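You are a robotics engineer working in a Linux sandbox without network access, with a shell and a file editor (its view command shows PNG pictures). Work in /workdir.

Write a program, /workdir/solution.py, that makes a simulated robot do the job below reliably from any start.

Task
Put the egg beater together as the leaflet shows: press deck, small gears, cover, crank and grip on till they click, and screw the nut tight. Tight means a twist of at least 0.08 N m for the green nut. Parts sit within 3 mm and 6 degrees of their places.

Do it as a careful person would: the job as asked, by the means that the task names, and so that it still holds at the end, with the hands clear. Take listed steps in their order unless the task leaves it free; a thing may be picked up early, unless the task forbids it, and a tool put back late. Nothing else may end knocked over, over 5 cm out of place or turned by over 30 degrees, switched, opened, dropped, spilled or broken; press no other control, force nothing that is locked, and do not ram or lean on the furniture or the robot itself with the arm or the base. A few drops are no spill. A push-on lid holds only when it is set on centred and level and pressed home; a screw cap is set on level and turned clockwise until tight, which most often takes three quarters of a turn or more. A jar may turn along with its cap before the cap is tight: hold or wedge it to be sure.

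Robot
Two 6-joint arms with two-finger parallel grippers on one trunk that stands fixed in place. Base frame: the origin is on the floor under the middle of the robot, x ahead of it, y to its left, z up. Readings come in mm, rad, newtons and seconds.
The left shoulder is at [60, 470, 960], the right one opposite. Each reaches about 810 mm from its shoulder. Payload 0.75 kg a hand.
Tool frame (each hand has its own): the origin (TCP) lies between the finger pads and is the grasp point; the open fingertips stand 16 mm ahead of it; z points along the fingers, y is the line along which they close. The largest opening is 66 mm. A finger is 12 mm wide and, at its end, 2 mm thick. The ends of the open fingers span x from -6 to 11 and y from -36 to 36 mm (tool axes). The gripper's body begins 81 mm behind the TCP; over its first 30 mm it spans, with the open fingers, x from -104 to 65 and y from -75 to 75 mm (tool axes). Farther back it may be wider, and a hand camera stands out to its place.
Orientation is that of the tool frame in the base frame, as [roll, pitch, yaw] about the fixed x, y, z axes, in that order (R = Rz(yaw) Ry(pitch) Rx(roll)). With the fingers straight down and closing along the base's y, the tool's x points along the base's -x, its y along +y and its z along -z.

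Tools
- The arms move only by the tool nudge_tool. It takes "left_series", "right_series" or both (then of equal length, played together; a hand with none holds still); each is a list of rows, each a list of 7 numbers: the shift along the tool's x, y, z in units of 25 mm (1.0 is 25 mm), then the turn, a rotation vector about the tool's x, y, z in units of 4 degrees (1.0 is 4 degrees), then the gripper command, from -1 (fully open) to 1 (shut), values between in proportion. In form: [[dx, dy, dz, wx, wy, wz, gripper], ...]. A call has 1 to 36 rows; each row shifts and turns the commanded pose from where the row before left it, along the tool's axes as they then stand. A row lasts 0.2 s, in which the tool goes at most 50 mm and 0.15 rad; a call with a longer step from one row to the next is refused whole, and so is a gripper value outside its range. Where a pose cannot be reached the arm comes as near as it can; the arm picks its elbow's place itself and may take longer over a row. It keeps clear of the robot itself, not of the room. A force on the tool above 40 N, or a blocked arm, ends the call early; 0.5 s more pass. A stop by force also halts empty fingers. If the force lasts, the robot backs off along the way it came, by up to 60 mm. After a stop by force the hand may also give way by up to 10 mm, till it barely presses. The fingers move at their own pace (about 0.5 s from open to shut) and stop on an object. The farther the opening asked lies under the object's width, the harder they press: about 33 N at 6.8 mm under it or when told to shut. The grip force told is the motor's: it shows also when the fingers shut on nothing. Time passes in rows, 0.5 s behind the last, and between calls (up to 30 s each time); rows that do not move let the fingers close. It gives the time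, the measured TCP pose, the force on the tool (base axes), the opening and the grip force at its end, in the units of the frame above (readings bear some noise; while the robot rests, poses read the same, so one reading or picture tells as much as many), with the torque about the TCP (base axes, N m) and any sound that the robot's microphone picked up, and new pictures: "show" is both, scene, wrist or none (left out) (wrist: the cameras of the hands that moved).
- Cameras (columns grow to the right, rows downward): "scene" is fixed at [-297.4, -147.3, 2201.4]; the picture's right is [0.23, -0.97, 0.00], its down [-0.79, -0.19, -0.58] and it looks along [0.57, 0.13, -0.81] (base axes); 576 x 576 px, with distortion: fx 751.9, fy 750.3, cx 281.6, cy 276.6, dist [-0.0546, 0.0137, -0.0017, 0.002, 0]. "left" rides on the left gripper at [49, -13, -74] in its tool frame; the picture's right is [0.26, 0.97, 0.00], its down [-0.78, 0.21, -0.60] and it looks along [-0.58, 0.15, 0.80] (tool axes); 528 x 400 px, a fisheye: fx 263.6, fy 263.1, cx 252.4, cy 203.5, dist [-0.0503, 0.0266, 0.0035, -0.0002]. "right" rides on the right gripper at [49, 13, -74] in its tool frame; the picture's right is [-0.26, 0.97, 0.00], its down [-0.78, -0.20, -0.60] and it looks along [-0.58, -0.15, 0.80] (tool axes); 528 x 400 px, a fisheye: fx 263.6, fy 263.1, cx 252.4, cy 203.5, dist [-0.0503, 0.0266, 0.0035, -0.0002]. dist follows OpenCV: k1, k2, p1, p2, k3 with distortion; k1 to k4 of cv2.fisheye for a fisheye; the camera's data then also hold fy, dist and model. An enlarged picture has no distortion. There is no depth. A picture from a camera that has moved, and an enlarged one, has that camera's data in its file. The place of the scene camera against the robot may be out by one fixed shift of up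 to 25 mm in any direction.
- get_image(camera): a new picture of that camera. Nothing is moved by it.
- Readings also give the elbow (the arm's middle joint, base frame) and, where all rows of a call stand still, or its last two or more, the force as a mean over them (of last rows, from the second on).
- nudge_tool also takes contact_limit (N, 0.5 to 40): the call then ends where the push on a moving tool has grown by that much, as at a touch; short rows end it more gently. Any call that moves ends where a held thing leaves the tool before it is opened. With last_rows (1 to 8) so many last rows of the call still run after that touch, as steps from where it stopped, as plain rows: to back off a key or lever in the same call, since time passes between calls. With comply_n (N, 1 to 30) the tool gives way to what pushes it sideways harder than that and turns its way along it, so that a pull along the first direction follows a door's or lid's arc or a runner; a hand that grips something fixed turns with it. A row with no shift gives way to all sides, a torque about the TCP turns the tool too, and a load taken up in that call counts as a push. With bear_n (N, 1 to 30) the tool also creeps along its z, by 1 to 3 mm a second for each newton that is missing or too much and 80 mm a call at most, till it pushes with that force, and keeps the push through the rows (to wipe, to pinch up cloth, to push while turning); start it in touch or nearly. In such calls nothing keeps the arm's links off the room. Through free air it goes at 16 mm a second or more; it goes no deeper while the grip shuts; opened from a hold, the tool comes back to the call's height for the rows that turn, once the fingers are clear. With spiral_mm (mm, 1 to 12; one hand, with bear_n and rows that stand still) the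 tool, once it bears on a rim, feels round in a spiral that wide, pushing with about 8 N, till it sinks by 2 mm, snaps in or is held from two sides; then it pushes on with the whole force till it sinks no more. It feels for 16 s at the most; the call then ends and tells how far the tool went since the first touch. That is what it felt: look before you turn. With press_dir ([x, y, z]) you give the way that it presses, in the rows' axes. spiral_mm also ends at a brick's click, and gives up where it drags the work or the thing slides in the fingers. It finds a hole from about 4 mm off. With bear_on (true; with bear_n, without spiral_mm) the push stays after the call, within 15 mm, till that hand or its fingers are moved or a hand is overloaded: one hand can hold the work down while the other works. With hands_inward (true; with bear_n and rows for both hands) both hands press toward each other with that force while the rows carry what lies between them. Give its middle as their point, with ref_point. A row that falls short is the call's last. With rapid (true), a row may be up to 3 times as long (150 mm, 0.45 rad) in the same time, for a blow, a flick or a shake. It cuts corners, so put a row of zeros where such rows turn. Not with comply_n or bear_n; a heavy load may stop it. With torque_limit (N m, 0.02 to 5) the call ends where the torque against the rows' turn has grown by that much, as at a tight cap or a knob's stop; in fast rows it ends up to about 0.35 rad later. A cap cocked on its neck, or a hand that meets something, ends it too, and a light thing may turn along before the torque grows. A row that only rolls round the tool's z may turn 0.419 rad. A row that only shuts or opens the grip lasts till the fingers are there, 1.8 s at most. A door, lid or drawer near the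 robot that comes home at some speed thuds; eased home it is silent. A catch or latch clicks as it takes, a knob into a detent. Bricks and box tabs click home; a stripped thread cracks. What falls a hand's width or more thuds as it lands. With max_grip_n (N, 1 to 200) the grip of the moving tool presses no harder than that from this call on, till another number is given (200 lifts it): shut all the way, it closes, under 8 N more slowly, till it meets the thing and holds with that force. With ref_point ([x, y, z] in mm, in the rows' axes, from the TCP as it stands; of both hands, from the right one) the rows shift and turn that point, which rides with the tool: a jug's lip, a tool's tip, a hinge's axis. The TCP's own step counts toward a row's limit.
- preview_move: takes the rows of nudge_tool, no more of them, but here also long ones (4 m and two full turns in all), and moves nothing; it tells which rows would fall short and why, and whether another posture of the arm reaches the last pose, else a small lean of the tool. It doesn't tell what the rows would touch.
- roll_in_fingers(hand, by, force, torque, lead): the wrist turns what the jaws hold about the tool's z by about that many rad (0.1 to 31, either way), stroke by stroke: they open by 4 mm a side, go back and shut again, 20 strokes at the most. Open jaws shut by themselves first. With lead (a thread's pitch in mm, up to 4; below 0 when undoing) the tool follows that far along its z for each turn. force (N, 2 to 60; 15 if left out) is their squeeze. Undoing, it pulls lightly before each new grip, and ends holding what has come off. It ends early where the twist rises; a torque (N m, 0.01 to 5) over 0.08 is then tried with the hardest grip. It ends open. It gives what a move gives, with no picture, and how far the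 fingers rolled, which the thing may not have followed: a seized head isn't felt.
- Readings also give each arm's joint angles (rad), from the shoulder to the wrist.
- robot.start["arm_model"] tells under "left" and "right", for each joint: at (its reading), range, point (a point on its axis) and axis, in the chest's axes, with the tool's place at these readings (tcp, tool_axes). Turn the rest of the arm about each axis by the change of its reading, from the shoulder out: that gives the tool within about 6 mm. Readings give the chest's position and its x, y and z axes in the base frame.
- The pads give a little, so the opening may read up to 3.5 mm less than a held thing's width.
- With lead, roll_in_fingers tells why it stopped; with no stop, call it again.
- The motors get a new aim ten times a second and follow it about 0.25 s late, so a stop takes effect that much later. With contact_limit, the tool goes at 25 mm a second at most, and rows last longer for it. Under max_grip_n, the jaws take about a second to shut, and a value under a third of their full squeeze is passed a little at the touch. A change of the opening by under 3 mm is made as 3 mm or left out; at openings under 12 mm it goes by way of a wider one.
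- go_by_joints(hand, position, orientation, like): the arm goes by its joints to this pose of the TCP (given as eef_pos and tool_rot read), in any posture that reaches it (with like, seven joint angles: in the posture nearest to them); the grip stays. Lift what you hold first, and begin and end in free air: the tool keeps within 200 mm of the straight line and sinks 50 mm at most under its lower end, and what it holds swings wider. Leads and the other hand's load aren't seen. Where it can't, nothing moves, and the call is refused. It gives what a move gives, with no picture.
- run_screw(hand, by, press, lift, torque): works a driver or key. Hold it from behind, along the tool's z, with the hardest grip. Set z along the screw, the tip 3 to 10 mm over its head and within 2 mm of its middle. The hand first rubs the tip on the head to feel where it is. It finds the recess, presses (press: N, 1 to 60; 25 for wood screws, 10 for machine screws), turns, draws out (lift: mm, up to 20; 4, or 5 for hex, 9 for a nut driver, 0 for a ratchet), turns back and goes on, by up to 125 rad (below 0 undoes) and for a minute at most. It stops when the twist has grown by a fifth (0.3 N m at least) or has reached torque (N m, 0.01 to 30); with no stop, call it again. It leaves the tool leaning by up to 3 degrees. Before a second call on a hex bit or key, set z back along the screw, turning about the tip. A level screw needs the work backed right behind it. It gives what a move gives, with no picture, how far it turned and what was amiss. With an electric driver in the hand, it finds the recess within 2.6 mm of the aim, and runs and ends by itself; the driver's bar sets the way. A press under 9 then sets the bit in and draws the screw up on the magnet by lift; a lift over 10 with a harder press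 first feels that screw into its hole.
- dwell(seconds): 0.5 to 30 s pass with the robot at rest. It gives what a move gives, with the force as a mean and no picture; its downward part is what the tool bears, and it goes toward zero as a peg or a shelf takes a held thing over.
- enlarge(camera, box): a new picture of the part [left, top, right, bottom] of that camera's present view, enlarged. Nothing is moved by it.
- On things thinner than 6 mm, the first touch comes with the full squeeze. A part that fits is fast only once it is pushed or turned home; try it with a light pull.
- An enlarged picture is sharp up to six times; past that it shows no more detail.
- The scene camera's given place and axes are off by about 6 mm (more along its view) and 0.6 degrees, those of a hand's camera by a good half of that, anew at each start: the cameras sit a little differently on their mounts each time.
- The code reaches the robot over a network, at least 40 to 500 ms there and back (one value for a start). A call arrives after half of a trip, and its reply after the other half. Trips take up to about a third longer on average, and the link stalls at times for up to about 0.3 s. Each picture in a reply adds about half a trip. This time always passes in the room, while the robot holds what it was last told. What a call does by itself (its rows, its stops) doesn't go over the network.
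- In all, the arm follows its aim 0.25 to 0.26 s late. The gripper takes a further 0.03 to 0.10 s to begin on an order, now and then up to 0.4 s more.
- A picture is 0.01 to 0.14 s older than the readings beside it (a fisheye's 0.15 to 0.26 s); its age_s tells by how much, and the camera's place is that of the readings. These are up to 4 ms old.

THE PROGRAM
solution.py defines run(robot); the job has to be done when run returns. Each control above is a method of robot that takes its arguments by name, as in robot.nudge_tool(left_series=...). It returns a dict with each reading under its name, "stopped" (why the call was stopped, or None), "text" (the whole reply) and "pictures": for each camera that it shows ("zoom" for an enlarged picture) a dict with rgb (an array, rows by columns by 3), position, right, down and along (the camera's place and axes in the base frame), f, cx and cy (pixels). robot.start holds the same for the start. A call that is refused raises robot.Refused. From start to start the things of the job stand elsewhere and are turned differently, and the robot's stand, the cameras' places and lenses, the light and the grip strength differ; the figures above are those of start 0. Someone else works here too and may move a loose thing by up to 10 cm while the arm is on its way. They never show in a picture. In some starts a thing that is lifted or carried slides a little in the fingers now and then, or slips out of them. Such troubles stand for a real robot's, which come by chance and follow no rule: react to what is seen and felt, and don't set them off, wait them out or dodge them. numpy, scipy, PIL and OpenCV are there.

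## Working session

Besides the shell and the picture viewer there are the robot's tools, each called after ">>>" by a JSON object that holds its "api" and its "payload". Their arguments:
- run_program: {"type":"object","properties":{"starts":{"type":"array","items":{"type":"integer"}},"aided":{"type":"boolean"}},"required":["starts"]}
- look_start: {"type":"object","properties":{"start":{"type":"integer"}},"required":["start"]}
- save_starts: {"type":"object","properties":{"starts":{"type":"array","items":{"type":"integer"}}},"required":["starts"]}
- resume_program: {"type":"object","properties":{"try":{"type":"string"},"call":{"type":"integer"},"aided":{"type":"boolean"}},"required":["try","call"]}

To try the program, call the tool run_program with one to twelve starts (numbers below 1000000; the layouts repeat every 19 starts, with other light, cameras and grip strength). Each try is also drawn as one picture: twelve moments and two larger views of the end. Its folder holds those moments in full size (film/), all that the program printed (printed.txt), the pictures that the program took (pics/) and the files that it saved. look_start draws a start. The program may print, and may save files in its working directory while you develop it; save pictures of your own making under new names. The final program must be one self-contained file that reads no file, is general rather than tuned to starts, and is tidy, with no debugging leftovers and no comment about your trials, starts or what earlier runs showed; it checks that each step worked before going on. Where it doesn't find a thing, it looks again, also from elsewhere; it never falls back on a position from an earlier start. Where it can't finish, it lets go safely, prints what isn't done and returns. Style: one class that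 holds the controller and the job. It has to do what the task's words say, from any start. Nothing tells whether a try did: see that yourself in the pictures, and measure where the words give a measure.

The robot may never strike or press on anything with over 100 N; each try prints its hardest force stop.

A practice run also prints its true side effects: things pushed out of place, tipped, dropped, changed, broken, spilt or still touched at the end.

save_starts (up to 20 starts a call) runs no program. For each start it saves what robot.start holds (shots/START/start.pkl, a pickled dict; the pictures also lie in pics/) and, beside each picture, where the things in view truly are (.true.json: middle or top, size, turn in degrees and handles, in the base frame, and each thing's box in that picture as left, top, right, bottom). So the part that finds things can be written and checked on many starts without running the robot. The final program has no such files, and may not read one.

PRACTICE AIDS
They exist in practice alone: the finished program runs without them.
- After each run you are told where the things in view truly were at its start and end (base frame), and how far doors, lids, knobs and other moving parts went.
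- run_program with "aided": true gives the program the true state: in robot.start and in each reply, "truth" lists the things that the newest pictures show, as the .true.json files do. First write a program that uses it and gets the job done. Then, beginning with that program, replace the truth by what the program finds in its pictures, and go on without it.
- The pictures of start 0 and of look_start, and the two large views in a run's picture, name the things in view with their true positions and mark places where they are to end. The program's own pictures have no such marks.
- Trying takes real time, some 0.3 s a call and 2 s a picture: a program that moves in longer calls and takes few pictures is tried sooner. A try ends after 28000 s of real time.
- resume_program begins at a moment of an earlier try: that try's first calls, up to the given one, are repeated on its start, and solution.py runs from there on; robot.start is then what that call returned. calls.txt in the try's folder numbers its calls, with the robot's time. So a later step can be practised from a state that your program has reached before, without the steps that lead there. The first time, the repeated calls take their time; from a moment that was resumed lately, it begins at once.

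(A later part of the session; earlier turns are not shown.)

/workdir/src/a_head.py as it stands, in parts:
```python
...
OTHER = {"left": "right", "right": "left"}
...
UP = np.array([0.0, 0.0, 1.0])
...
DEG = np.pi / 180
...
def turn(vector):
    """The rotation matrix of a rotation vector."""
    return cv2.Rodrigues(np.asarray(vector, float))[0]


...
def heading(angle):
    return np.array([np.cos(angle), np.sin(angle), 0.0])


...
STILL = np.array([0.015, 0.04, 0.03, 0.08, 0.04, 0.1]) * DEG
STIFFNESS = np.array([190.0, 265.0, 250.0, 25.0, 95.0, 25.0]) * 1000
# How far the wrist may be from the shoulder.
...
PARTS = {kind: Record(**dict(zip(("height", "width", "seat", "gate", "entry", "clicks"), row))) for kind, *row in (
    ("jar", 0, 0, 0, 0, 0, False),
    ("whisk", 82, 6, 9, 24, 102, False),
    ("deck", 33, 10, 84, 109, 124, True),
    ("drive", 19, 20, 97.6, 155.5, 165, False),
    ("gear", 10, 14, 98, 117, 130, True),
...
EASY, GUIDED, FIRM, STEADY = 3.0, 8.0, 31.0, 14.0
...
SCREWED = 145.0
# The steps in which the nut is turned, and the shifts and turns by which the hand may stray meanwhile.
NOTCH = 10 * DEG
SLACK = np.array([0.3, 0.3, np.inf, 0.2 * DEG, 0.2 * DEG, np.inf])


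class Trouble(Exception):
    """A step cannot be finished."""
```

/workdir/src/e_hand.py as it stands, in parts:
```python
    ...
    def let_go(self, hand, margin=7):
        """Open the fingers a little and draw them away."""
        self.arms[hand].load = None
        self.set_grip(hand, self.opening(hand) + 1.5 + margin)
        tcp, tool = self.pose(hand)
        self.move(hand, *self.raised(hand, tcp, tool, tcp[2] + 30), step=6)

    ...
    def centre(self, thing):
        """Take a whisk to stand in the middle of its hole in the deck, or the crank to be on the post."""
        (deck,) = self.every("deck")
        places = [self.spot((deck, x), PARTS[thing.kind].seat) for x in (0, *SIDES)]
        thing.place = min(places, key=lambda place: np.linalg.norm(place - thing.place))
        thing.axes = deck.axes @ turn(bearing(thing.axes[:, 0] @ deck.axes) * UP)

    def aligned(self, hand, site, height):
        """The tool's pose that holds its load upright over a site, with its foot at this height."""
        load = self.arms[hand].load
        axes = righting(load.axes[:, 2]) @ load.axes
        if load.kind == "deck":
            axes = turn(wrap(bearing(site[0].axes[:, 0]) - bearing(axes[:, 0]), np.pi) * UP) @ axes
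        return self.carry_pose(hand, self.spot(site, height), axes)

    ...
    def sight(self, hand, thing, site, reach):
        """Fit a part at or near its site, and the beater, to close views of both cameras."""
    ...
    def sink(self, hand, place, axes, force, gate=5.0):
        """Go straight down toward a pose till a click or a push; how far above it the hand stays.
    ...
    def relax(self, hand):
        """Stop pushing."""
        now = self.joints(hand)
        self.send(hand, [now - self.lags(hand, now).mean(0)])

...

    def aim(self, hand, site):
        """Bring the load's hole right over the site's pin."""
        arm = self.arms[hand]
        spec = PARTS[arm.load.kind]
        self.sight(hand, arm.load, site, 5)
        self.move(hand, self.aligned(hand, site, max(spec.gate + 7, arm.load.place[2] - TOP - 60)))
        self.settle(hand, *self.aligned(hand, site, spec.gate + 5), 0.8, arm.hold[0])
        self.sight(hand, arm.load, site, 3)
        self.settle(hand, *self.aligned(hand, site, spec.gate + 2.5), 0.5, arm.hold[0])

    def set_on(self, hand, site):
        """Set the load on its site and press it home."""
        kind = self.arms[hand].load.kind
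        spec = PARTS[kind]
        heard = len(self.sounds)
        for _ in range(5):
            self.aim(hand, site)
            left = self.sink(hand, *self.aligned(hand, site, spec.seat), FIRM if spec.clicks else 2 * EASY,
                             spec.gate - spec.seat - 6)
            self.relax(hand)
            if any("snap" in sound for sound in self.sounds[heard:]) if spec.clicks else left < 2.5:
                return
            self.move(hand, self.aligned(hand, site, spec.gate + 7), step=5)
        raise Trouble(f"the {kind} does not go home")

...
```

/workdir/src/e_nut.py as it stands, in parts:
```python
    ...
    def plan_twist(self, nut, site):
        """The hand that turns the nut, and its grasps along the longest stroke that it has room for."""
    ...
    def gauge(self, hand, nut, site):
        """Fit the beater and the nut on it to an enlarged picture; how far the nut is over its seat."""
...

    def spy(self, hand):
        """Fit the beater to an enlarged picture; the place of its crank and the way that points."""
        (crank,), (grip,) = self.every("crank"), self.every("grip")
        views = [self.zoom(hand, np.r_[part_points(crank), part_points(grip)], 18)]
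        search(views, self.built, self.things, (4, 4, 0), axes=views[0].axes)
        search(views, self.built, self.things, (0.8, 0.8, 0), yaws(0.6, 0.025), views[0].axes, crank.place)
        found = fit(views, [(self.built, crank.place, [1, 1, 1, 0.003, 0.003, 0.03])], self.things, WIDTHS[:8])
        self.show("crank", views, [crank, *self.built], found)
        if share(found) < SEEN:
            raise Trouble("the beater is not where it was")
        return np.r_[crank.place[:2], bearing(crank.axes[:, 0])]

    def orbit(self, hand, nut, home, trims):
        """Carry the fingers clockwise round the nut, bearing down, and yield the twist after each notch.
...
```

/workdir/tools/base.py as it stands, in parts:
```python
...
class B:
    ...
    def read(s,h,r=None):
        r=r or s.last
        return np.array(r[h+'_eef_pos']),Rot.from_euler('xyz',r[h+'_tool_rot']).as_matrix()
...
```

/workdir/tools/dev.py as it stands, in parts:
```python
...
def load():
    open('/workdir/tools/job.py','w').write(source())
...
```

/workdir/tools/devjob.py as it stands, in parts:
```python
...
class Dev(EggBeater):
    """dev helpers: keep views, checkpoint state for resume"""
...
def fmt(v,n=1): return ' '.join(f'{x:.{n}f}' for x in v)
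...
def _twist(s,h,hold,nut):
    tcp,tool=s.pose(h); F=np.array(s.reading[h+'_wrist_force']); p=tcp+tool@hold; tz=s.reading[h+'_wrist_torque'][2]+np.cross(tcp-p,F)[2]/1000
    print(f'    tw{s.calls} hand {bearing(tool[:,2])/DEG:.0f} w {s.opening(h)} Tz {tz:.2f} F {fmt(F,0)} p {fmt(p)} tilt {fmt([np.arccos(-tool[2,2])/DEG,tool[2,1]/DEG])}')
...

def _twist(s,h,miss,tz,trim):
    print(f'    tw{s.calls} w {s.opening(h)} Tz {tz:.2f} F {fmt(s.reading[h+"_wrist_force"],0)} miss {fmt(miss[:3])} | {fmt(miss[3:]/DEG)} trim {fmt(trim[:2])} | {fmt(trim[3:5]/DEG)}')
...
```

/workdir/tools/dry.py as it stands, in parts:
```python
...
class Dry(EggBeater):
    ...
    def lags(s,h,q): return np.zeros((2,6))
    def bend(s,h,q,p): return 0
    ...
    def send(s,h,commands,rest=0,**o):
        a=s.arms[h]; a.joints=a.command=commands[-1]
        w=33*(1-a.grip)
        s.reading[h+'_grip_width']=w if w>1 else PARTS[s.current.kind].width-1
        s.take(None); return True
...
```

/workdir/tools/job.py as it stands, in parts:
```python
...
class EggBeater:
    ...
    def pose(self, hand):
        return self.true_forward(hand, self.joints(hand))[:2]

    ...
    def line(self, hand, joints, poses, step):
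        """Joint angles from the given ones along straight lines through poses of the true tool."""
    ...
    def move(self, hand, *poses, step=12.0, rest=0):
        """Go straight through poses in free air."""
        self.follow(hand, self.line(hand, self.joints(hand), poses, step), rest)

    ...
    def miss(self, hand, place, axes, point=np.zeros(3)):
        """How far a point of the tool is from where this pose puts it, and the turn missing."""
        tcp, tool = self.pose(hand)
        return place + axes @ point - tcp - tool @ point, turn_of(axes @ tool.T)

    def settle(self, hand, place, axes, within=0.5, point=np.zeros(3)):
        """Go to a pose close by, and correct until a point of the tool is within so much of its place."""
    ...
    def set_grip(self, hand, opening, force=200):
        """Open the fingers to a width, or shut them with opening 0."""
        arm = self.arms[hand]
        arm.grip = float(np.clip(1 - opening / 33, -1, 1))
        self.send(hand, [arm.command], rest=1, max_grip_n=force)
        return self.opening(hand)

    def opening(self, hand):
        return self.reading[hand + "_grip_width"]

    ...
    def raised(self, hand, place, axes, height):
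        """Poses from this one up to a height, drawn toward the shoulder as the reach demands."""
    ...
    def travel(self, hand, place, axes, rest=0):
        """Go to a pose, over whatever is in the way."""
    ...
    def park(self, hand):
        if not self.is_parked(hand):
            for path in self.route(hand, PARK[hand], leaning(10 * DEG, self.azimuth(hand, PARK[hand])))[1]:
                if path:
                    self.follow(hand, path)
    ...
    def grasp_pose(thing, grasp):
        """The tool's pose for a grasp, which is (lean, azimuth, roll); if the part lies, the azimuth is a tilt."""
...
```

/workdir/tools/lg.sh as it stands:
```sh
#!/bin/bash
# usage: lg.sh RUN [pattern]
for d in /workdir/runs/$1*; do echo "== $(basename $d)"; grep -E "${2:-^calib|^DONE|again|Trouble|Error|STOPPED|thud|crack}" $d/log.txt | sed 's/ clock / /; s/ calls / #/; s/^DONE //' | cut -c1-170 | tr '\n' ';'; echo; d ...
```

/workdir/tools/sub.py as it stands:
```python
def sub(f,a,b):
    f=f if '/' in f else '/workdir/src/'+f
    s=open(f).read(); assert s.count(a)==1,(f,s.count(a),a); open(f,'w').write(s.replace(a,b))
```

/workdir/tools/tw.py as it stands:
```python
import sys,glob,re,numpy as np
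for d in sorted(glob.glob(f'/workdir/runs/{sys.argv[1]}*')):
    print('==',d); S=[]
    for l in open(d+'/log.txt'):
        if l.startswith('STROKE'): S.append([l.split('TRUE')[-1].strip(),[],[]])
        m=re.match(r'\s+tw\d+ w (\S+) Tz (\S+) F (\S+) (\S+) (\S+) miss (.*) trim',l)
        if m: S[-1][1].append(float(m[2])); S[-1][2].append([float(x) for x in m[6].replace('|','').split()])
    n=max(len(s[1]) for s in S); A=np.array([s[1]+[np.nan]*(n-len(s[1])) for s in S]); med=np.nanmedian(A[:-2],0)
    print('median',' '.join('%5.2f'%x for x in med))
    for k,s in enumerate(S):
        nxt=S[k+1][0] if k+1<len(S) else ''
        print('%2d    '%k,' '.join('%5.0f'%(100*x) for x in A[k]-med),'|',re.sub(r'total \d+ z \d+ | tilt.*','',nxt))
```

```bash
cd /workdir; export OMP_NUM_THREADS=1; python3 - <<'E'
import sys,re; sys.path.insert(0,'tools')
from sub import sub
s=open('src/e_nut.py').read()
i=s.index('    def spy(')
s=s[:i]+'''    def orbit(self, hand, nut, home, count):
        """Carry the fingers clockwise round the nut, and yield the twist on them after each notch.

        The hand bears down, which holds the jar on the worktop, and draws it gently toward its home.
        """
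        joints, (tcp, tool) = self.joints(hand), self.pose(hand)
        hold = (nut.place - tcp) @ tool * [1, 0, 1]
        pivot = tcp + tool @ hold
        pivot[:2] += np.clip(0.4 * (home - nut.place)[:2], -5, 5)
        for notch in range(count):
            turns = [turn(-max(notch - early, 0) * NOTCH * UP) @ tool for early in (2 / 3, 1 / 3, 0)]
            path = self.line(hand, joints, [(pivot - axes @ hold, axes) for axes in turns], 99)
            backward, forward = self.lags(hand, joints)
            lag = backward + (forward - backward) * np.clip(0.55 + (path[-1] - joints) / (1.5 * DEG), 0, 1)
            pushes = np.linspace(STEADY if notch else STEADY / 3, STEADY, 3)
            if not self.send(hand, [step - lag - self.bend(hand, step, push) for step, push in zip(path, pushes)]):
                raise Trouble(f"the {hand} hand was stopped: {self.reading['stopped']}")
            joints = path[-1]
            lever = (self.pose(hand)[0] - pivot) / 1000
            twist = (self.reading[hand + "_wrist_torque"] + np.cross(lever, self.reading[hand + "_wrist_force"]))[2]
            self.trace_twist(hand, np.concatenate(self.miss(hand, pivot - turns[-1] @ hold, turns[-1], hold)), twist)
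            yield twist

    def stroke(self, hand, nut, grasp, home, usual):
        """Take the nut and turn it by one stroke; the twists met, or None if they rise over the usual ones."""
        self.settle(hand, *self.grasp_pose(nut, grasp), 0.6)
        try:
            if abs(self.set_grip(hand, 0) - PARTS["nut"].width + 1) > 3.4:
                raise Trouble(f"the nut is not in the {hand} hand")
            twists = []
            for twist in self.orbit(hand, nut, home, len(usual)):
                twists.append(twist)
                if np.sum((twists > usual[:len(twists)] + TIGHT)[1:]) > 1:
                    return None
            return twists
        finally:
            self.relax(hand)
            self.set_grip(hand, 38)

    def tighten(self, nut, site):
        """Screw the nut down, stroke by stroke, until it is seen on the crank and felt to be tight."""
        hand, grasps = self.plan_twist(nut, site)
        place, axes = self.grasp_pose(nut, grasps[len(grasps) // 2])
        self.arms[hand].grip = 1 - 38 / 33
        self.park(OTHER[hand])
        self.travel(hand, *self.raised(hand, place, axes, place[2] + 20)[-1], rest=2)
        heights = [self.gauge(hand, nut, site)]
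        home, at, twists = nut.place, len(grasps) // 2, [np.full(len(grasps), 0.2)]
        for _ in range(400 // len(grasps)):
            self.move(hand, *[self.grasp_pose(nut, grasp) for grasp in grasps[at::-1]], step=60, rest=1)
            heights.append(self.gauge(hand, nut, site))
            self.trace_stroke(hand, nut, heights[-1])
            twists.append(self.stroke(hand, nut, grasps[0], home, np.median(twists, 0)))
            at = -1
            if twists[-1] is None:
                self.let_go(hand, 0)
                if min(*heights[-2:], self.gauge(hand, nut, site)) > 1.2:
                    raise Trouble("the nut binds before it is down")
                return
        raise Trouble("the nut does not get tight")

    def trace_twist(self, *_):
        pass

    trace_stroke = trace_twist
'''
open('src/e_nut.py','w').write(s)
sub('a_head.py','''# The steps in which the nut is turned, and the shifts and turns by which the hand may stray meanwhile.
NOTCH = 10 * DEG
SLACK = np.array([0.3, 0.3, np.inf, 0.2 * DEG, 0.2 * DEG, np.inf])
''','''# The steps in which the nut is turned, and the rise of the twist, in N m, at which it counts as tight:
# twice the twist that is asked for, as the reading is coarse.
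NOTCH = 10 * DEG
TIGHT = 0.16
''')
sub('a_head.py','[190.0, 265.0, 250.0, 25.0, 95.0, 25.0]','[190.0, 265.0, 280.0, 60.0, 95.0, 25.0]')
sub('e_hand.py','''    def aim(self, hand, site):
        """Bring the load's hole right over the site's pin."""''','''    def aim(self, hand, site):
        """Bring the load's hole close over the site's pin, and measure how the two stand."""''')
sub('e_hand.py','''        self.sight(hand, arm.load, site, 3)
        self.settle(hand, *self.aligned(hand, site, spec.gate + 2.5), 0.5, arm.hold[0])
''','''        self.sight(hand, arm.load, site, 3)
''')
sub('e_hand.py','''        """Set the load on its site and press it home."""
        kind = self.arms[hand].load.kind
        spec = PARTS[kind]
        heard = len(self.sounds)
        for _ in range(5):
            self.aim(hand, site)
            left = self.sink(hand, *self.aligned(hand, site, spec.seat), FIRM if spec.clicks else 2 * EASY,
                             spec.gate - spec.seat - 6)
''','''        """Set the load on its site and press it home; after two misses, try a little to each side."""
        arm = self.arms[hand]
        kind, spec = arm.load.kind, PARTS[arm.load.kind]
        heard = len(self.sounds)
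        for attempt in range(5):
            self.aim(hand, site)
            place, axes = self.aligned(hand, site, spec.seat)
            place += 1.5 * (attempt > 1) * heading(120 * DEG * attempt)
            depth = spec.gate - spec.seat
            self.settle(hand, place + (depth + 2.5) * UP, axes, 0.5, arm.hold[0])
            left = self.sink(hand, place, axes, FIRM if spec.clicks else 2 * EASY, depth - 6)
''')
d=open('tools/devjob.py').read()
i=d.index('def _twist(s,h,miss,tz,trim)')
d=d[:i]+'''def _twist(s,h,miss,tz):
    a=s.arms[h]
    print(f'    tw{s.calls} w {s.opening(h)} Tz {tz:.2f} F {fmt(s.reading[h+"_wrist_force"],0)} miss {fmt(miss[:3])} | {fmt(miss[3:]/DEG)} trim {fmt((a.joints-a.command)/DEG)}')
Dev.trace_twist=_twist
'''
open('tools/devjob.py','w').write(d)
E
python3 tools/dev.py; grep -n "spy\|watch(" src/*.py tools/dry.py; cat tools/dry.py
```

```text
src/e_hand.py:106:    def watch(self, hand, spot, poses):
src/e_hand.py:206:        self.watch(OTHER[hand], self.spot(site, spec.gate + (35 if spec.gate < 50 else -5)),
tools/dry.py:47:    def spy(s,h): s.cb=getattr(s,'cb',0)-0.01*(getattr(s,'nb',0)>20)*20; s.nb=getattr(s,'nb',0)+1; return np.r_[0,0,s.cb]
"""kinematic dry run of the planner on true layouts: dry.py LAYOUTS [seed]; seed>0 moves parts about"""
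import sys,json; sys.path.insert(0,'/workdir/tools')
from devjob import *
class Dry(EggBeater):
    def __init__(s,n,seed):
        st=pickle.load(open(f'/workdir/shots/{n}/start.pkl','rb')); s.rng=rng=np.random.default_rng(seed*100+n)
        super().__init__(Record(start=st)); s.reading=dict(st); s.notes=[]; s.worst=99
        T=json.load(open(f'/workdir/shots/{n}/pics/000_scene.true.json')); T=T if isinstance(T,list) else T['things']
        for h in ('left','right'):
            for t in json.load(open(f'/workdir/shots/{n}/pics/000_{h}.true.json')): 
                if not isinstance(t,str) and not any(o['name']==t['name'] and o['centre']==t['centre'] for o in T): T.append(t)
        s.truth={}; Dev.note_truth(s,T); s.get=lambda k,i=0:[t for t in s.things if t.kind==k][i]
        parts=s.parts; Dev.from_truth(s); s.parts=list(s.things)
        d=s.get('deck').place; dial=[t for t in T if 'dial' in t['name'] and 'pivot' in t]
        front=dial[0]['pivot'][0]-3 if dial else FRONT[n]
        s.area=Record(front=front,back=front+308,left=d[1]+.4*d[0]+172)
        for a in s.arms.values():
            a.errors=rng.normal(size=len(ERROR_SPREAD))*ERROR_SPREAD*0.5; a.command=a.joints.copy()
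        if 'fallen' in sys.argv:
            t=s.get('whisk')
            for _ in range(2000):
                c=np.r_[rng.uniform([s.area.front,-50],[s.area.back,300]),TOP+18.6]; R=turn(rng.uniform(0,7)*UP)@turn([0,93*DEG,0])@turn([0,0,np.pi/6]); g=part('whisk',c-54*R[:,2],R); P=part_points(g)
                if s.inside(P,0).all() and min(distance_to(o,P).min() for o in s.things if o is not t)>2: t.place,t.axes=g.place,g.axes; s.notes.append(f'({c[0]:.0f},{c[1]:.0f}@{bearing(R[:,2])/DEG:.0f})'); break
        elif seed:
            for t in s.things:
                if t.kind in('deck','cover','crank','drive','gear','nut','grip') and rng.random()<0.6:
                    for _ in range(200):
                        g=part(t.kind,t.place,t.axes); displace(g,rng.uniform(30,100)*heading(rng.uniform(0,7)),rng.uniform(-1,1)*(3.14 if t.kind!='deck' else .5)*UP,middle(t)); P=part_points(g)
                        if s.inside(P,0).all() and min(distance_to(o,P*[1,1,0]+(TOP+3)*UP).min() for o in s.things if o is not t and o.kind!='whisk')>25: t.place,t.axes=g.place,g.axes; break
    def take(s,r):
        if not hasattr(s,'notes'): return super().take(r)
        for h,a in s.arms.items():
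            if a.load is not None:
                tcp,tool=s.pose(h); a.load.place,a.load.axes=tcp+tool@a.hold[0],tool@a.hold[1]
    def synchronise(s,h,c): pass
    def lags(s,h,q): return np.zeros((2,6))
    def bend(s,h,q,p): return 0
    def learn_play(s,*a): pass
    def send(s,h,commands,rest=0,**o):
        a=s.arms[h]; a.joints=a.command=commands[-1]
        w=33*(1-a.grip)
        s.reading[h+'_grip_width']=w if w>1 else PARTS[s.current.kind].width-1
        s.take(None); return True
    def locate(s,h,t): s.current=t
    def sight(s,*a): pass
    def gauge(s,h,nut,site): s.current=nut; return 0
    def spy(s,h): s.cb=getattr(s,'cb',0)-0.01*(getattr(s,'nb',0)>20)*20; s.nb=getattr(s,'nb',0)+1; return np.r_[0,0,s.cb]
    def sink(s,h,place,axes,force,gate=5): s.move(h,(place,axes)); s.sounds.append('snap'); return 0
    def survey(s,*a):
        for h in HANDS: s.park(h)
    def take_stock(s,v): pass
    def trace_trouble(s):
        s.ntrouble=getattr(s,'ntrouble',0)+1
        if DEBUG: traceback.print_exc()
        if s.ntrouble>3: raise RuntimeError('too many')
    def plan(s,t,g):
        w=super().plan(t,g); s.notes.append(f"{t.kind}{w.hand[0].upper()}{'' if w.goal.rise else '*'}{w.ease:.0f}"); return w
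    def put_on(s,t,site):
        if 'fallen' in sys.argv and t.kind=='deck': raise StopIteration
        super().put_on(t,site)
    def plan_twist(s,*a):
        h,g=super().plan_twist(*a); s.notes.append(f'twist{h[0].upper()}{g[0][0]/DEG:.0f}/{10*len(g)-10}'); return h,g
FRONT={}
DEBUG='v' in sys.argv
if __name__=='__main__':
    import io,contextlib
    seeds=eval(sys.argv[2]) if len(sys.argv)>2 else [0]
    for seed in seeds:
      for n in eval(sys.argv[1]):
        j=Dry(n,seed); t0=time.time(); buf=io.StringIO()
        with contextlib.redirect_stdout(buf):
            try:
                for h in HANDS: j.park(h)
                j.assemble()
                for h in HANDS: j.park(h)
            except StopIteration: pass
            except Exception as e: print('FAILED again',repr(e)); DEBUG and traceback.print_exc()
        print(n,seed,f'{time.time()-t0:.0f}s',' '.join(j.notes),*['\n     '+l for l in buf.getvalue().splitlines() if 'again' in l],flush=True)
```

```bash
cd /workdir; export OMP_NUM_THREADS=1; python3 - <<'E'
import re
s=open('tools/dry.py').read()
s=re.sub(r"    def spy\(s,h\).*\n","    def stroke(s,*a):\n        s.nb=getattr(s,'nb',0)+1; r=super().stroke(*a); return r if s.nb<3 else None\n",s)
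open('tools/dry.py','w').write(s)
E
(python3 tools/dry.py '[1,3]' '[0]' > /tmp/d1.txt 2>&1 &) ; python3 tools/dry.py '[9,11]' '[0]'; sleep 5; cat /tmp/d1.txt
```

```text
9 0 58s whiskL-0 whiskL-0 deckL-0 driveR-1 gearR-1 gearL-1 coverR-1 crankL-3 gripR-3 nutR-1 twistR45/110
11 0 68s whiskL-0 whiskL-0 deckL-0 driveR-1 gearR-1 gearR*-2 gearL-2 coverR-1 crankR*-4 crankR-3 gripL-3 nutR-1 twistL50/110
1 0 56s whiskL-0 whiskL-0 deckL-1 driveR-1 gearR-1 gearL-1 coverR-1 crankR-6 gripR-3 nutL-1 twistL55/90
3 0 41s whiskL-0 whiskL-0 deckL-0 driveR-1 gearR-1 gearL-1 coverR-1 crankR-3 gripL-2 nutR-1 twistL45/110
```

>>> {"api": "run_program", "payload": {"starts": [20,28,30,32,33,36], "aided": true}}

```text
start 20: the program ran to its end; ended at 1361 s after 944 calls; force stops 0; side effects: none; picture: runs/024_start20/film.png
truly, at the start (base frame, mm): beating jar middle [499.0, 7.0, 946.0], turned -94.0 degrees; beater whisk middle [328.0, 233.0, 968.0], turned -81.0 degrees; beater whisk middle [340.0, 157.0, 968.0], turned -81.0 degrees; drive gear middle [481.0, -218.0, 923.0], turned 5.0 degrees; gear deck middle [492.0, 188.0, 936.0], turned 41.0 degrees; small gear middle [405.0, -141.0, 909.0], turned -25.0 degrees; small gear middle [475.0, -124.0, 909.0], turned -30.0 degrees; gear cover middle [373.0, -285.0, 916.0], turned 122.0 degrees; crank arm middle [340.0, 70.0, 913.0], turned 157.0 degrees; crank grip middle [483.0, -290.0, 910.0], turned -86.0 degrees; green nut middle [379.0, -30.0, 908.0], turned -87.0 degrees; whisk rack middle [334.0, 195.0, 914.0], turned -81.0 degrees; oven mode dial middle [269.0, -30.0, 796.0], turned to 0.0 degrees (shut 0.0, open 270.0); leaflet middle [554.0, 480.0, 1033.0], turned -22.0 degrees
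truly, at the end (base frame, mm): beating jar middle [490.0, 9.0, 946.0], turned -101.0 degrees; beater whisk middle [496.0, 38.0, 963.0], turned -85.0 degrees; beater whisk middle [485.0, -21.0, 963.0], turned -106.0 degrees; drive gear middle [490.0, 9.0, 1021.0], turned 18.0 degrees; gear deck middle [490.0, 9.0, 1020.0], turned 80.0 degrees; small gear middle [496.0, 38.0, 1007.0], turned -44.0 degrees; small gear middle [485.0, -21.0, 1007.0], turned -27.0 degrees; gear cover middle [490.0, 9.0, 1015.0], turned 147.0 degrees; crank arm middle [480.0, -12.0, 1046.0], turned -117.0 degrees; crank grip middle [466.0, -38.0, 1056.0], turned -116.0 degrees; green nut middle [490.0, 9.0, 1053.0], turned -85.0 degrees; whisk rack middle [335.0, 195.0, 914.0], turned -82.0 degrees; oven temperature dial middle [269.0, -370.0, 796.0], turned to 0.0 degrees (shut 0.0, open 260.0); leaflet middle [554.0, 480.0, 1033.0], turned -22.0 degrees
truly, parts that move: oven mode dial turns from 0 (shut) to 270 (open) degrees: 0 at the start, 0 to 0 on the way, 0 at the end; oven temperature dial turns from 0 (shut) to 260 (open) degrees: 0 at the start, 0 to 0 on the way, 0 at the end; back left burner knob turns from 0 (shut) to 180 (open) degrees: 0 at the start, 0 to 0 on the way, 0 at the end; front left burner knob turns from 0 (shut) to 180 (open) degrees: 0 at the start, 0 to 0 on the way, 0 at the end

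start 28: the program ran to its end; ended at 1706 s after 1053 calls; force stops 0; side effects: none; picture: runs/024_start28/film.png
truly, at the start (base frame, mm): beating jar middle [415.0, -58.0, 946.0], turned 100.0 degrees; beater whisk middle [306.0, 262.0, 968.0], turned -100.0 degrees; beater whisk middle [293.0, 187.0, 968.0], turned -100.0 degrees; drive gear middle [262.0, -230.0, 923.0], turned 89.0 degrees; gear deck middle [446.0, 209.0, 936.0], turned -20.0 degrees; small gear middle [454.0, -422.0, 909.0], turned -131.0 degrees; small gear middle [289.0, -122.0, 909.0], turned 76.0 degrees; gear cover middle [377.0, -231.0, 916.0], turned 89.0 degrees; crank arm middle [316.0, 70.0, 913.0], turned 166.0 degrees; crank grip middle [413.0, -320.0, 910.0], turned -7.0 degrees; green nut middle [481.0, -205.0, 908.0], turned -171.0 degrees; whisk rack middle [300.0, 225.0, 914.0], turned -100.0 degrees; oven mode dial middle [219.0, -30.0, 796.0], turned to 0.0 degrees (shut 0.0, open 270.0); leaflet middle [490.0, 473.0, 1033.0], turned -20.0 degrees; oven temperature dial middle [219.0, -370.0, 796.0], turned to 0.0 degrees (shut 0.0, open 260.0)
truly, at the end (base frame, mm): beating jar middle [417.0, -74.0, 946.0], turned 89.0 degrees; beater whisk middle [417.0, -44.0, 963.0], turned -132.0 degrees; beater whisk middle [416.0, -104.0, 963.0], turned -128.0 degrees; drive gear middle [417.0, -74.0, 1021.0], turned 68.0 degrees; gear deck middle [417.0, -74.0, 1020.0], turned -91.0 degrees; small gear middle [416.0, -104.0, 1007.0], turned -83.0 degrees; small gear middle [417.0, -44.0, 1007.0], turned 71.0 degrees; gear cover middle [417.0, -74.0, 1015.0], turned 90.0 degrees; crank arm middle [412.0, -51.0, 1046.0], turned 102.0 degrees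; crank grip middle [406.0, -23.0, 1056.0], turned -155.0 degrees; green nut middle [417.0, -74.0, 1053.0], turned 168.0 degrees; whisk rack middle [300.0, 226.0, 914.0], turned -101.0 degrees; leaflet middle [490.0, 473.0, 1033.0], turned -20.0 degrees; oven temperature dial middle [219.0, -370.0, 796.0], turned to 0.0 degrees (shut 0.0, open 260.0)
truly, parts that move: oven mode dial turns from 0 (shut) to 270 (open) degrees: 0 at the start, 0 to 0 on the way, 0 at the end; oven temperature dial turns from 0 (shut) to 260 (open) degrees: 0 at the start, 0 to 0 on the way, 0 at the end; back left burner knob turns from 0 (shut) to 180 (open) degrees: 0 at the start, 0 to 0 on the way, 0 at the end; front left burner knob turns from 0 (shut) to 180 (open) degrees: 0 at the start, 0 to 0 on the way, 0 at the end; oven door turns from 0 (shut) to 88 (open) degrees: -0 at the start, -0 to -0 on the way, -0 at the end

start 30: the program ran to its end; ended at 1496 s after 949 calls; force stops 0; side effects: none; picture: runs/024_start30/film.png
truly, at the start (base frame, mm): beating jar middle [444.0, 26.0, 946.0], turned -102.0 degrees; beater whisk middle [313.0, 260.0, 968.0], turned -85.0 degrees; beater whisk middle [320.0, 185.0, 968.0], turned -85.0 degrees; drive gear middle [391.0, -122.0, 923.0], turned 71.0 degrees; gear deck middle [437.0, 218.0, 936.0], turned -90.0 degrees; small gear middle [488.0, -156.0, 909.0], turned -99.0 degrees; small gear middle [506.0, -269.0, 909.0], turned -67.0 degrees; gear cover middle [371.0, -334.0, 916.0], turned 9.0 degrees; crank arm middle [325.0, -72.0, 913.0], turned 99.0 degrees; crank grip middle [282.0, 8.0, 910.0], turned -84.0 degrees; green nut middle [502.0, -368.0, 908.0], turned -60.0 degrees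; whisk rack middle [317.0, 222.0, 914.0], turned -85.0 degrees; oven mode dial middle [219.0, -30.0, 796.0], turned to 0.0 degrees (shut 0.0, open 270.0); oven temperature dial middle [219.0, -370.0, 796.0], turned to 0.0 degrees (shut 0.0, open 260.0); leaflet middle [492.0, 474.0, 1033.0], turned -22.0 degrees
truly, at the end (base frame, mm): beating jar middle [437.0, 30.0, 946.0], turned -105.0 degrees; beater whisk middle [430.0, 1.0, 963.0], turned -99.0 degrees; beater whisk middle [445.0, 59.0, 963.0], turned -89.0 degrees; drive gear middle [437.0, 30.0, 1021.0], turned 69.0 degrees; gear deck middle [437.0, 30.0, 1020.0], turned -105.0 degrees; small gear middle [430.0, 1.0, 1007.0], turned -91.0 degrees; small gear middle [445.0, 59.0, 1007.0], turned -82.0 degrees; gear cover middle [437.0, 30.0, 1015.0], turned 47.0 degrees; crank arm middle [431.0, 7.0, 1046.0], turned -104.0 degrees; crank grip middle [424.0, -21.0, 1056.0], turned 101.0 degrees; green nut middle [437.0, 30.0, 1053.0], turned -1.0 degrees; whisk rack middle [317.0, 223.0, 914.0], turned -85.0 degrees; leaflet middle [492.0, 474.0, 1033.0], turned -22.0 degrees; oven temperature dial middle [219.0, -370.0, 796.0], turned to 0.0 degrees (shut 0.0, open 260.0)
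truly, parts that move: oven mode dial turns from 0 (shut) to 270 (open) degrees: 0 at the start, 0 to 0 on the way, 0 at the end; oven temperature dial turns from 0 (shut) to 260 (open) degrees: 0 at the start, 0 to 0 on the way, 0 at the end; back left burner knob turns from 0 (shut) to 180 (open) degrees: 0 at the start, 0 to 0 on the way, 0 at the end; front left burner knob turns from 0 (shut) to 180 (open) degrees: 0 at the start, 0 to 0 on the way, 0 at the end

start 32: the program ran to its end; ended at 1786 s after 1140 calls; force stops 0; side effects: none; picture: runs/024_start32/film.png
truly, at the start (base frame, mm): beating jar middle [447.0, 19.0, 946.0], turned -79.0 degrees; beater whisk middle [318.0, 264.0, 968.0], turned -96.0 degrees; beater whisk middle [309.0, 189.0, 968.0], turned -96.0 degrees; drive gear middle [364.0, -335.0, 923.0], turned -167.0 degrees; gear deck middle [456.0, 200.0, 936.0], turned 116.0 degrees; small gear middle [283.0, 4.0, 909.0], turned -152.0 degrees; small gear middle [416.0, -363.0, 909.0], turned -157.0 degrees; gear cover middle [444.0, -203.0, 916.0], turned 172.0 degrees; crank arm middle [339.0, 20.0, 913.0], turned 91.0 degrees; crank grip middle [324.0, -172.0, 910.0], turned -68.0 degrees; green nut middle [428.0, -96.0, 908.0], turned -48.0 degrees; whisk rack middle [313.0, 227.0, 914.0], turned -96.0 degrees; oven mode dial middle [219.0, -30.0, 796.0], turned to 0.0 degrees (shut 0.0, open 270.0); oven temperature dial middle [219.0, -370.0, 796.0], turned to 0.0 degrees (shut 0.0, open 260.0)
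truly, at the end (base frame, mm): beating jar middle [442.0, 19.0, 946.0], turned -86.0 degrees; beater whisk middle [439.0, 49.0, 963.0], turned -99.0 degrees; gear deck middle [442.0, 19.0, 1020.0], turned 95.0 degrees; gear cover middle [442.0, 19.0, 1015.0], turned -164.0 degrees; crank arm middle [434.0, -3.0, 1046.0], turned -108.0 degrees; crank grip middle [425.0, -31.0, 1056.0], turned -120.0 degrees; green nut middle [442.0, 19.0, 1053.0], turned -30.0 degrees; whisk rack middle [313.0, 226.0, 914.0], turned -96.0 degrees; leaflet middle [492.0, 474.0, 1033.0], turned -22.0 degrees; oven temperature dial middle [219.0, -370.0, 796.0], turned to 0.0 degrees (shut 0.0, open 260.0)
truly, parts that move: oven mode dial turns from 0 (shut) to 270 (open) degrees: 0 at the start, 0 to 0 on the way, 0 at the end; oven temperature dial turns from 0 (shut) to 260 (open) degrees: 0 at the start, 0 to 0 on the way, 0 at the end; back left burner knob turns from 0 (shut) to 180 (open) degrees: 0 at the start, 0 to 0 on the way, 0 at the end; front left burner knob turns from 0 (shut) to 180 (open) degrees: 0 at the start, 0 to 0 on the way, 0 at the end

start 33: the program ran to its end; ended at 1392 s after 1006 calls; force stops 0; side effects: none; picture: runs/024_start33/film.png
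truly, at the start (base frame, mm): beating jar middle [425.0, -8.0, 946.0], turned -71.0 degrees; beater whisk middle [277.0, 198.0, 968.0], turned -84.0 degrees; beater whisk middle [286.0, 122.0, 968.0], turned -84.0 degrees; drive gear middle [305.0, -334.0, 923.0], turned -131.0 degrees; gear deck middle [425.0, 194.0, 936.0], turned 129.0 degrees; small gear middle [287.0, -169.0, 909.0], turned -61.0 degrees; small gear middle [282.0, -95.0, 909.0], turned -143.0 degrees; gear cover middle [408.0, -184.0, 916.0], turned 59.0 degrees; crank arm middle [283.0, 50.0, 913.0], turned -23.0 degrees; crank grip middle [425.0, -292.0, 910.0], turned -37.0 degrees; green nut middle [516.0, -131.0, 908.0], turned -179.0 degrees; whisk rack middle [281.0, 160.0, 914.0], turned -84.0 degrees; oven mode dial middle [219.0, -30.0, 796.0], turned to 0.0 degrees (shut 0.0, open 270.0); leaflet middle [492.0, 474.0, 1033.0], turned -22.0 degrees; front left burner cap middle [675.0, 140.0, 924.0], turned -90.0 degrees; front left burner crown middle [675.0, 140.0, 915.0], turned -90.0 degrees
truly, at the end (base frame, mm): beating jar middle [424.0, -15.0, 946.0], turned -83.0 degrees; beater whisk middle [428.0, -45.0, 963.0], turned -96.0 degrees; beater whisk middle [421.0, 15.0, 963.0], turned -115.0 degrees; drive gear middle [424.0, -15.0, 1021.0], turned -129.0 degrees; gear deck middle [424.0, -15.0, 1020.0], turned 96.0 degrees; small gear middle [421.0, 15.0, 1007.0], turned -42.0 degrees; small gear middle [428.0, -45.0, 1007.0], turned -150.0 degrees; gear cover middle [424.0, -15.0, 1015.0], turned 67.0 degrees; crank arm middle [435.0, 6.0, 1046.0], turned 63.0 degrees; crank grip middle [448.0, 32.0, 1056.0], turned -154.0 degrees; green nut middle [424.0, -15.0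, 1053.0], turned 163.0 degrees; whisk rack middle [282.0, 159.0, 914.0], turned -84.0 degrees; leaflet middle [492.0, 474.0, 1033.0], turned -22.0 degrees; oven temperature dial middle [219.0, -370.0, 796.0], turned to 0.0 degrees (shut 0.0, open 260.0)
truly, parts that move: oven mode dial turns from 0 (shut) to 270 (open) degrees: 0 at the start, 0 to 0 on the way, 0 at the end; oven temperature dial turns from 0 (shut) to 260 (open) degrees: 0 at the start, 0 to 0 on the way, 0 at the end; back left burner knob turns from 0 (shut) to 180 (open) degrees: 0 at the start, 0 to 0 on the way, 0 at the end; front left burner knob turns from 0 (shut) to 180 (open) degrees: 0 at the start, 0 to 0 on the way, 0 at the end; oven door turns from 0 (shut) to 88 (open) degrees: -0 at the start, -0 to -0 on the way, -0 at the end

start 36: the program ran to its end; ended at 1742 s after 1117 calls; force stops 0; side effects: none; picture: runs/024_start36/film.png
truly, at the start (base frame, mm): beating jar middle [516.0, 39.0, 946.0], turned -88.0 degrees; beater whisk middle [383.0, 310.0, 968.0], turned -78.0 degrees; beater whisk middle [399.0, 236.0, 968.0], turned -78.0 degrees; drive gear middle [483.0, -318.0, 923.0], turned 175.0 degrees; gear deck middle [520.0, 233.0, 936.0], turned -96.0 degrees; small gear middle [396.0, -188.0, 909.0], turned 171.0 degrees; small gear middle [361.0, 67.0, 909.0], turned -7.0 degrees; gear cover middle [507.0, -113.0, 916.0], turned -74.0 degrees; crank arm middle [397.0, 151.0, 913.0], turned 74.0 degrees; crank grip middle [577.0, -326.0, 910.0], turned -134.0 degrees; green nut middle [514.0, -248.0, 908.0], turned -41.0 degrees; whisk rack middle [391.0, 273.0, 914.0], turned -78.0 degrees; oven mode dial middle [319.0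, 20.0, 796.0], turned to 0.0 degrees (shut 0.0, open 270.0); oven temperature dial middle [319.0, -320.0, 796.0], turned to 0.0 degrees (shut 0.0, open 260.0)
truly, at the end (base frame, mm): beating jar middle [506.0, 45.0, 946.0], turned -101.0 degrees; beater whisk middle [500.0, 15.0, 963.0], turned -121.0 degrees; beater whisk middle [511.0, 74.0, 963.0], turned -97.0 degrees; drive gear middle [505.0, 45.0, 1021.0], turned -165.0 degrees; gear deck middle [506.0, 45.0, 1020.0], turned -99.0 degrees; small gear middle [501.0, 15.0, 1007.0], turned 167.0 degrees; small gear middle [511.0, 74.0, 1007.0], turned -37.0 degrees; gear cover middle [506.0, 45.0, 1015.0], turned -86.0 degrees; crank arm middle [493.0, 25.0, 1046.0], turned -123.0 degrees; crank grip middle [476.0, 1.0, 1056.0], turned -126.0 degrees; green nut middle [506.0, 45.0, 1053.0], turned -37.0 degrees; whisk rack middle [391.0, 273.0, 914.0], turned -78.0 degrees; oven temperature dial middle [319.0, -320.0, 796.0], turned to 0.0 degrees (shut 0.0, open 260.0); leaflet middle [592.0, 524.0, 1033.0], turned -22.0 degrees
truly, parts that move: oven mode dial turns from 0 (shut) to 270 (open) degrees: 0 at the start, 0 to 0 on the way, 0 at the end; oven temperature dial turns from 0 (shut) to 260 (open) degrees: 0 at the start, 0 to 0 on the way, 0 at the end; back left burner knob turns from 0 (shut) to 180 (open) degrees: 0 at the start, 0 to 0 on the way, 0 at the end; front left burner knob turns from 0 (shut) to 180 (open) degrees: 0 at the start, 0 to 0 on the way, 0 at the end
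```

```bash
cd /workdir; tools/lg.sh 024 '^calib|^DONE|again|Trouble|Error|STOPPED|thud|crack|Given|While|together'; python3 tools/tw.py 024 | awk '/^==/{print; n=0; next} {a[NR]=$0} /\| $/{print a[NR-1]; print}'; ls -la --time-style=full-iso runs/024*/log.txt | cut -c30-
```

```text
== 024_start20
calibrated: shared 741 all 4703 median 0.60;whisk 151.1 #94;whisk 210.0 #139;deck 265.6 #182;drive 337.2 #240;gear 416.8 #284;gear 487.4 #336;cover 554.7 #383;crank 623.9 #430;grip 685.8 #475;nut 744.3 #516;The egg beater is together and its nut is tight.;
== 024_start28
calibrated: shared 996 all 4398 median 0.51;whisk 187.1 #107;whisk 255.5 #154;deck 344.6 #215;drive 433.0 #274;gear 515.1 #318;gear 595.7 #369;the cover is not where it was; looking again;cover 809.1 #502;crank 885.4 #553;grip 964.9 #598;nut 1031.7 #643;The egg beater is together and its nut is tight.;
== 024_start30
calibrated: shared 1154 all 4426 median 0.43;whisk 158.8 #92;whisk 208.4 #129;deck 280.4 #185;drive 352.0 #233;gear 431.4 #282;gear 549.3 #351;cover 618.0 #399;crank 742.8 #471;grip 824.0 #523;nut 885.0 #562;The egg beater is together and its nut is tight.;
== 024_start32
calibrated: shared 1220 all 4193 median 0.44;whisk 161.1 #98;whisk 243.6 #168;   STOPPED 179 stopped in row 5 (left hand): the held thing left the tool; the commanded pose is now the measured one;the deck is not in the left hand; looking again;deck 425.8 #290;drive 503.9 #349;gear 589.9 #402;gear 665.6 #453;cover 739.5 #505;crank 882.7 #577;grip 973.4 #627;nut 1041.8 #673;the nut is not where it should be; looking again;The egg beater is together and its nut is tight.;
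== 024_start33
calibrated: shared 934 all 4454 median 0.43;whisk 138.8 #90;whisk 198.8 #141;deck 262.7 #200;drive 327.8 #255;gear 410.5 #299;the gear is not home; looking again;cover 625.5 #459;crank 696.0 #511;grip 783.0 #565;nut 835.4 #604;The egg beater is together and its nut is tight.;
== 024_start36
calibrated: shared 1184 all 4226 median 0.39;whisk 154.5 #89;whisk 214.0 #135;deck 287.2 #189;drive 372.6 #253;the gear is not home; looking again;gear 642.8 #419;cover 717.7 #468;crank 864.4 #548;grip 981.2 #623;nut 1046.7 #664;The egg beater is together and its nut is tight.;
== /workdir/runs/024_start20
23        -7     2     1    -5    -2     3    -5     7     8    16 | went 88 jar 491 8 yaw -100
24       -12    41    23   nan   nan   nan   nan   nan   nan   nan | 
== /workdir/runs/024_start28
18        -7     2     2     1     4     6     6    -2    -1     3     2    -1 | went 107 jar 415 -71 yaw 90
19        -6     2     6     2     2     8    16    16    38   nan   nan   nan | 
== /workdir/runs/024_start30
18        -8    -2    -3     2    -1     1    -2     2     0    -0    -4    -1 | went 109 jar 437 30 yaw -105
19       -11     2     0     1     1     4     7    16    38   nan   nan   nan | 
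== /workdir/runs/024_start32
19       -18     1     0     4    -3    -3     6    11    30    26   nan   nan | went 79 jar 442 19 yaw -86
20       -15    11    32    29   nan   nan   nan   nan   nan   nan   nan   nan | 
== /workdir/runs/024_start33
17       -12     1    -2     0    -1     4     1     2    -1    -2     4     4     8 | went 120 jar 424 -14 yaw -82
18       -24    13    16    40   nan   nan   nan   nan   nan   nan   nan   nan   nan | 
== /workdir/runs/024_start36
23        10     0     1     0    -1    -3     0    -2     2    11 | went 90 jar 506 44 yaw -100
24         7     8    34    31   nan   nan   nan   nan   nan   nan | 
6 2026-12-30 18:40:14.443569769 +0000 runs/024_start20/log.txt
8 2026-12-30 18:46:50.775551970 +0000 runs/024_start28/log.txt
8 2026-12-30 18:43:05.052187049 +0000 runs/024_start30/log.txt
4 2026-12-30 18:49:07.659545823 +0000 runs/024_start32/log.txt
5 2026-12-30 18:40:58.663567783 +0000 runs/024_start33/log.txt
7 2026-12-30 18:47:20.591550631 +0000 runs/024_start36/log.txt
```

```bash
cd /workdir; for s in 33 36; do grep -B14 -A6 "gear is not home" runs/024_start$s/log.txt | cut -c1-150; echo; done; grep -B5 "nut is not where" runs/024_start32/log.txt | cut -c1-150; grep -h "home?" runs/02[34]*/log.txt | awk '{gsub(/[\[\]]/," "); printf "%s,%s,%s  ", $2,$3,$4}'
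```

```text
  sink332 0.7 0.3 9.1 r -0.1 -0.1 -0.1 P0 F 1 0 2
  sink333 1.0 -0.1 5.1 r -0.1 -0.2 -0.1 P0 F 0 -0 2
  sink334 0.9 -0.7 1.3 r -0.1 -0.2 -0.2 P0 F 0 -1 4
  sink335 0.6 0.7 1.2 r 0.2 -0.1 -0.0 P0 F 2 -4 0
  sink336 0.8 0.9 1.1 r 0.2 -0.1 0.1 P2 F -1 -0 6
  sink337 0.4 0.5 0.9 r 0.1 -0.1 0.1 P3 F -0 -0 8
  sink338 0.3 0.5 1.0 r 0.1 -0.2 0.0 P4 F 1 -0 10
  sink339 0.1 0.3 0.9 r 0.2 -0.3 -0.2 P6 F 0 1 12
  sink340 -0.1 0.1 0.7 r 0.1 -0.1 -0.1 P8 F 0 0 13
  sink341 0.0 0.3 0.7 r 0.0 -0.0 0.1 P10 F 1 -0 14
   SOUND 342 heard: snap
  sink342 -0.0 0.7 -0.2 r 0.1 0.1 0.3 P13 F 3 -3 14
[347] s038_sight_gear 418.8 21.4 998.4 tilt -0.3 0.1 yaw 22.1 found 434/689 399/477 607/914 620/786
home? [ 4.7  2.5 -0.6]
the gear is not home; looking again
TROUBLE at call 347 clock 475.6
[412] s039_pin_jar 505.6 -365.0 899.9 tilt -0.6 -0.7 yaw -65.1 found 59/224 48/196 26/125 55/256
[412] s040_pin_jar 505.3 -365.5 899.9 tilt -0.8 -0.5 yaw -83.1 found 67/221 43/203 20/124 53/253
[412] s041_pin_jar 430.4 -6.2 900.5 tilt -0.7 -0.5 yaw -78.5 found 281/383 260/342 149/233 204/307 39/67 166/249 50/57
[412] s042_pin_jar 430.4 -6.1 900.5 tilt -0.7 -0.6 yaw -72.7 found 299/383 270/340 223/305 161/239 38/65 50/59 163/251
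[412] s043_pin_cover 413.1 -182.8 900.1 tilt 0.0 0.0 yaw 0.4 found 102/104 197/201 173/181 185/208 71/96

  sink281 0.5 0.2 11.3 r -0.0 0.1 -0.1 P0 F 2 1 2
  sink282 -0.1 0.5 7.8 r 0.1 0.0 0.0 P0 F 6 5 -1
  sink283 0.3 0.1 3.1 r 0.3 0.1 -0.2 P0 F 1 1 2
  sink284 0.7 -0.0 1.6 r 0.2 -0.0 -0.3 P0 F 1 1 4
  sink285 0.5 0.4 1.5 r 0.3 -0.1 -0.1 P0 F -2 -2 5
  sink286 0.3 0.5 1.5 r 0.4 -0.2 0.2 P2 F 1 2 7
  sink287 0.9 0.2 1.4 r 0.5 -0.0 -0.2 P3 F 1 0 10
  sink288 1.1 0.0 1.4 r 0.6 0.1 -0.3 P4 F 2 1 11
  sink289 1.0 0.0 1.3 r 0.6 0.1 -0.3 P6 F 2 1 12
  sink290 0.3 -0.6 1.1 r 0.2 0.0 -0.1 P8 F -0 -0 14
   SOUND 291 heard: snap
  sink291 0.1 -1.1 0.4 r -0.2 -0.1 0.1 P10 F 6 5 17
[296] s034_sight_gear 516.7 9.7 999.0 tilt -0.0 -0.6 yaw 4.8 found 555/725 506/592 745/1018 589/780
home? [ 4.3  0.1 -0.2]
the gear is not home; looking again
TROUBLE at call 296 clock 453.4
[361] s035_pin_jar 517.2 40.0 900.0 tilt -0.7 -0.9 yaw -90.7 found 261/341 175/250 179/237 194/279 144/215 105/160 147/205
[361] s036_pin_jar 517.4 40.0 900.0 tilt -0.7 -0.9 yaw -90.9 found 264/341 171/252 179/237 192/279 140/213 102/159 147/207
[361] s037_pin_cover 506.0 -115.4 899.9 tilt 0.0 0.0 yaw 0.3 found 179/191 189/209 129/148 163/179 154/173 61/65 109/122
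[361] s038_pin_rack 391.7 272.0 899.8 tilt 0.0 0.0 yaw -78.8 found 68/69 47/47 63/63 62/63 58/58
[361] s039_pin_crank 596.5 52.1 900.0 tilt 0.0 0.0 yaw -17.5 found 0/0 10/37 10/49 0/0 0/0

    tw1047 w 24.4 Tz 0.14 F -7 7 12 miss 1.1 -2.7 -0.3 | -0.5 -0.1 0.1 trim 0.1 -1.9 -0.2 -0.1 -0.6 0.4
    tw1048 w 24.4 Tz 0.24 F -8 9 13 miss 0.8 -3.0 -0.1 | -0.3 0.0 -0.1 trim 0.1 -2.0 0.2 0.4 -0.9 0.4
    tw1049 w 24.4 Tz 0.46 F -8 6 11 miss 0.6 -3.0 0.3 | -0.2 -0.6 -0.3 trim -0.0 -1.8 0.1 0.9 -0.5 0.8
    tw1050 w 25.0 Tz 0.44 F -6 5 12 miss 0.4 -2.5 1.9 | -0.2 -0.5 -0.4 trim 0.0 -1.8 0.5 1.3 -0.7 0.5
[1055] s094_gauge_nut 448.0 16.4 1044.4 tilt 1.3 -0.2 yaw 16.8 found 130/502 297/750
the nut is not where it should be; looking again
-0.6,0.8,-0.7  0.2,0.4,-0.4  0.1,-0.6,0.7  0.1,0.4,-0.2  -0.4,0.6,0.4  -1.1,0.6,-0.2  0.1,-0.2,0.  -0.1,0.2,-0.3  1.3,0.9,-1.1  -0.3,-0.1,-1.1  -0.7,0.4,-0.5  -0.7,0.1,0.1  0.3,0.,0.1  0.3,0.3,-0.2  0.1,-0.4,0.2  -0.1,0.1,-0.5  0.,-0.,0.  0.2,-0.3,-0.3  -0.2,-2.2,0.6  -0.9,0.1,-0.2  1.3,0.,-0.8  -1.3,-0.1,-0.2  1.1,0.2,-0.2  0.3,0.3,-0.2  0.3,0.4,-1.  -0.1,0.,-0.9  0.1,0.3,0.  -0.2,0.,-0.3  0.1,1.9,0.3  -0.,-0.1,-1.  -0.8,-0.1,-0.7  0.8,0.1,-0.5  -0.1,0.,0.5  -0.1,-0.,-0.2  -0.,0.2,-0.7  0.3,0.3,-0.8  0.,0.3,-0.  0.1,-0.1,-0.4  0.3,-2.,0.7  1.,1.4,-1.4  0.8,-0.2,-0.8  0.4,1.6,-1.3  1.,1.,-0.5  0.1,-0.1,-0.2  -0.4,0.2,-0.8  -1.6,-0.2,-0.6  0.1,0.,0.1  -0.1,-0.2,-0.3  -0.1,-1.3,0.3  -1.3,-0.,0.4  -1.,0.3,-0.8  -1.,0.,-0.6  0.2,0.5,0.2  0.4,0.4,-0.2  1.1,0.4,-0.2  3.3,0.7,-0.6  0.,-0.1,0.  -0.1,0.3,-0.2  -0.2,1.,0.6  -0.9,1.,0.7  -0.7,0.8,-0.7  -0.1,0.8,-0.3  -0.4,-0.5,1.  0.5,0.2,-0.2  -1.4,0.9,0.1  -1.9,0.3,-0.5  0.2,0.2,-0.2  0.2,-0.1,-0.4  -0.,-0.9,0.5  -0.5,-0.4,-0.1  -0.7,0.7,-0.5  0.,-0.1,-0.1  0.6,0.2,-0.  -0.1,0.4,-0.2  2.1,0.3,-0.4  -0.3,-0.2,0.3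  -0.1,0.4,0.2  0.3,0.5,-0.4  0.7,-1.2,-0.7  1.9,0.5,-1.6  0.4,0.2,-0.6  -1.8,-1.,-0.1  -0.,0.3,0.4  -0.3,-0.1,-0.2  1.7,0.1,-0.8  4.7,2.5,-0.6  0.3,0.3,0.1  0.5,0.2,-0.3  0.5,2.2,0.9  -1.3,0.5,-0.4  -0.7,0.7,-0.7  0.7,0.,-1.1  0.3,1.,-0.3  0.3,0.4,-0.2  4.3,0.1,-0.2  -0.,-0.3,0.1  0.,-0.1,-0.1  -0.3,-0.3,-0.4  -0.2,-1.2,-0.1  -0.7,-0.6,0.2  
```

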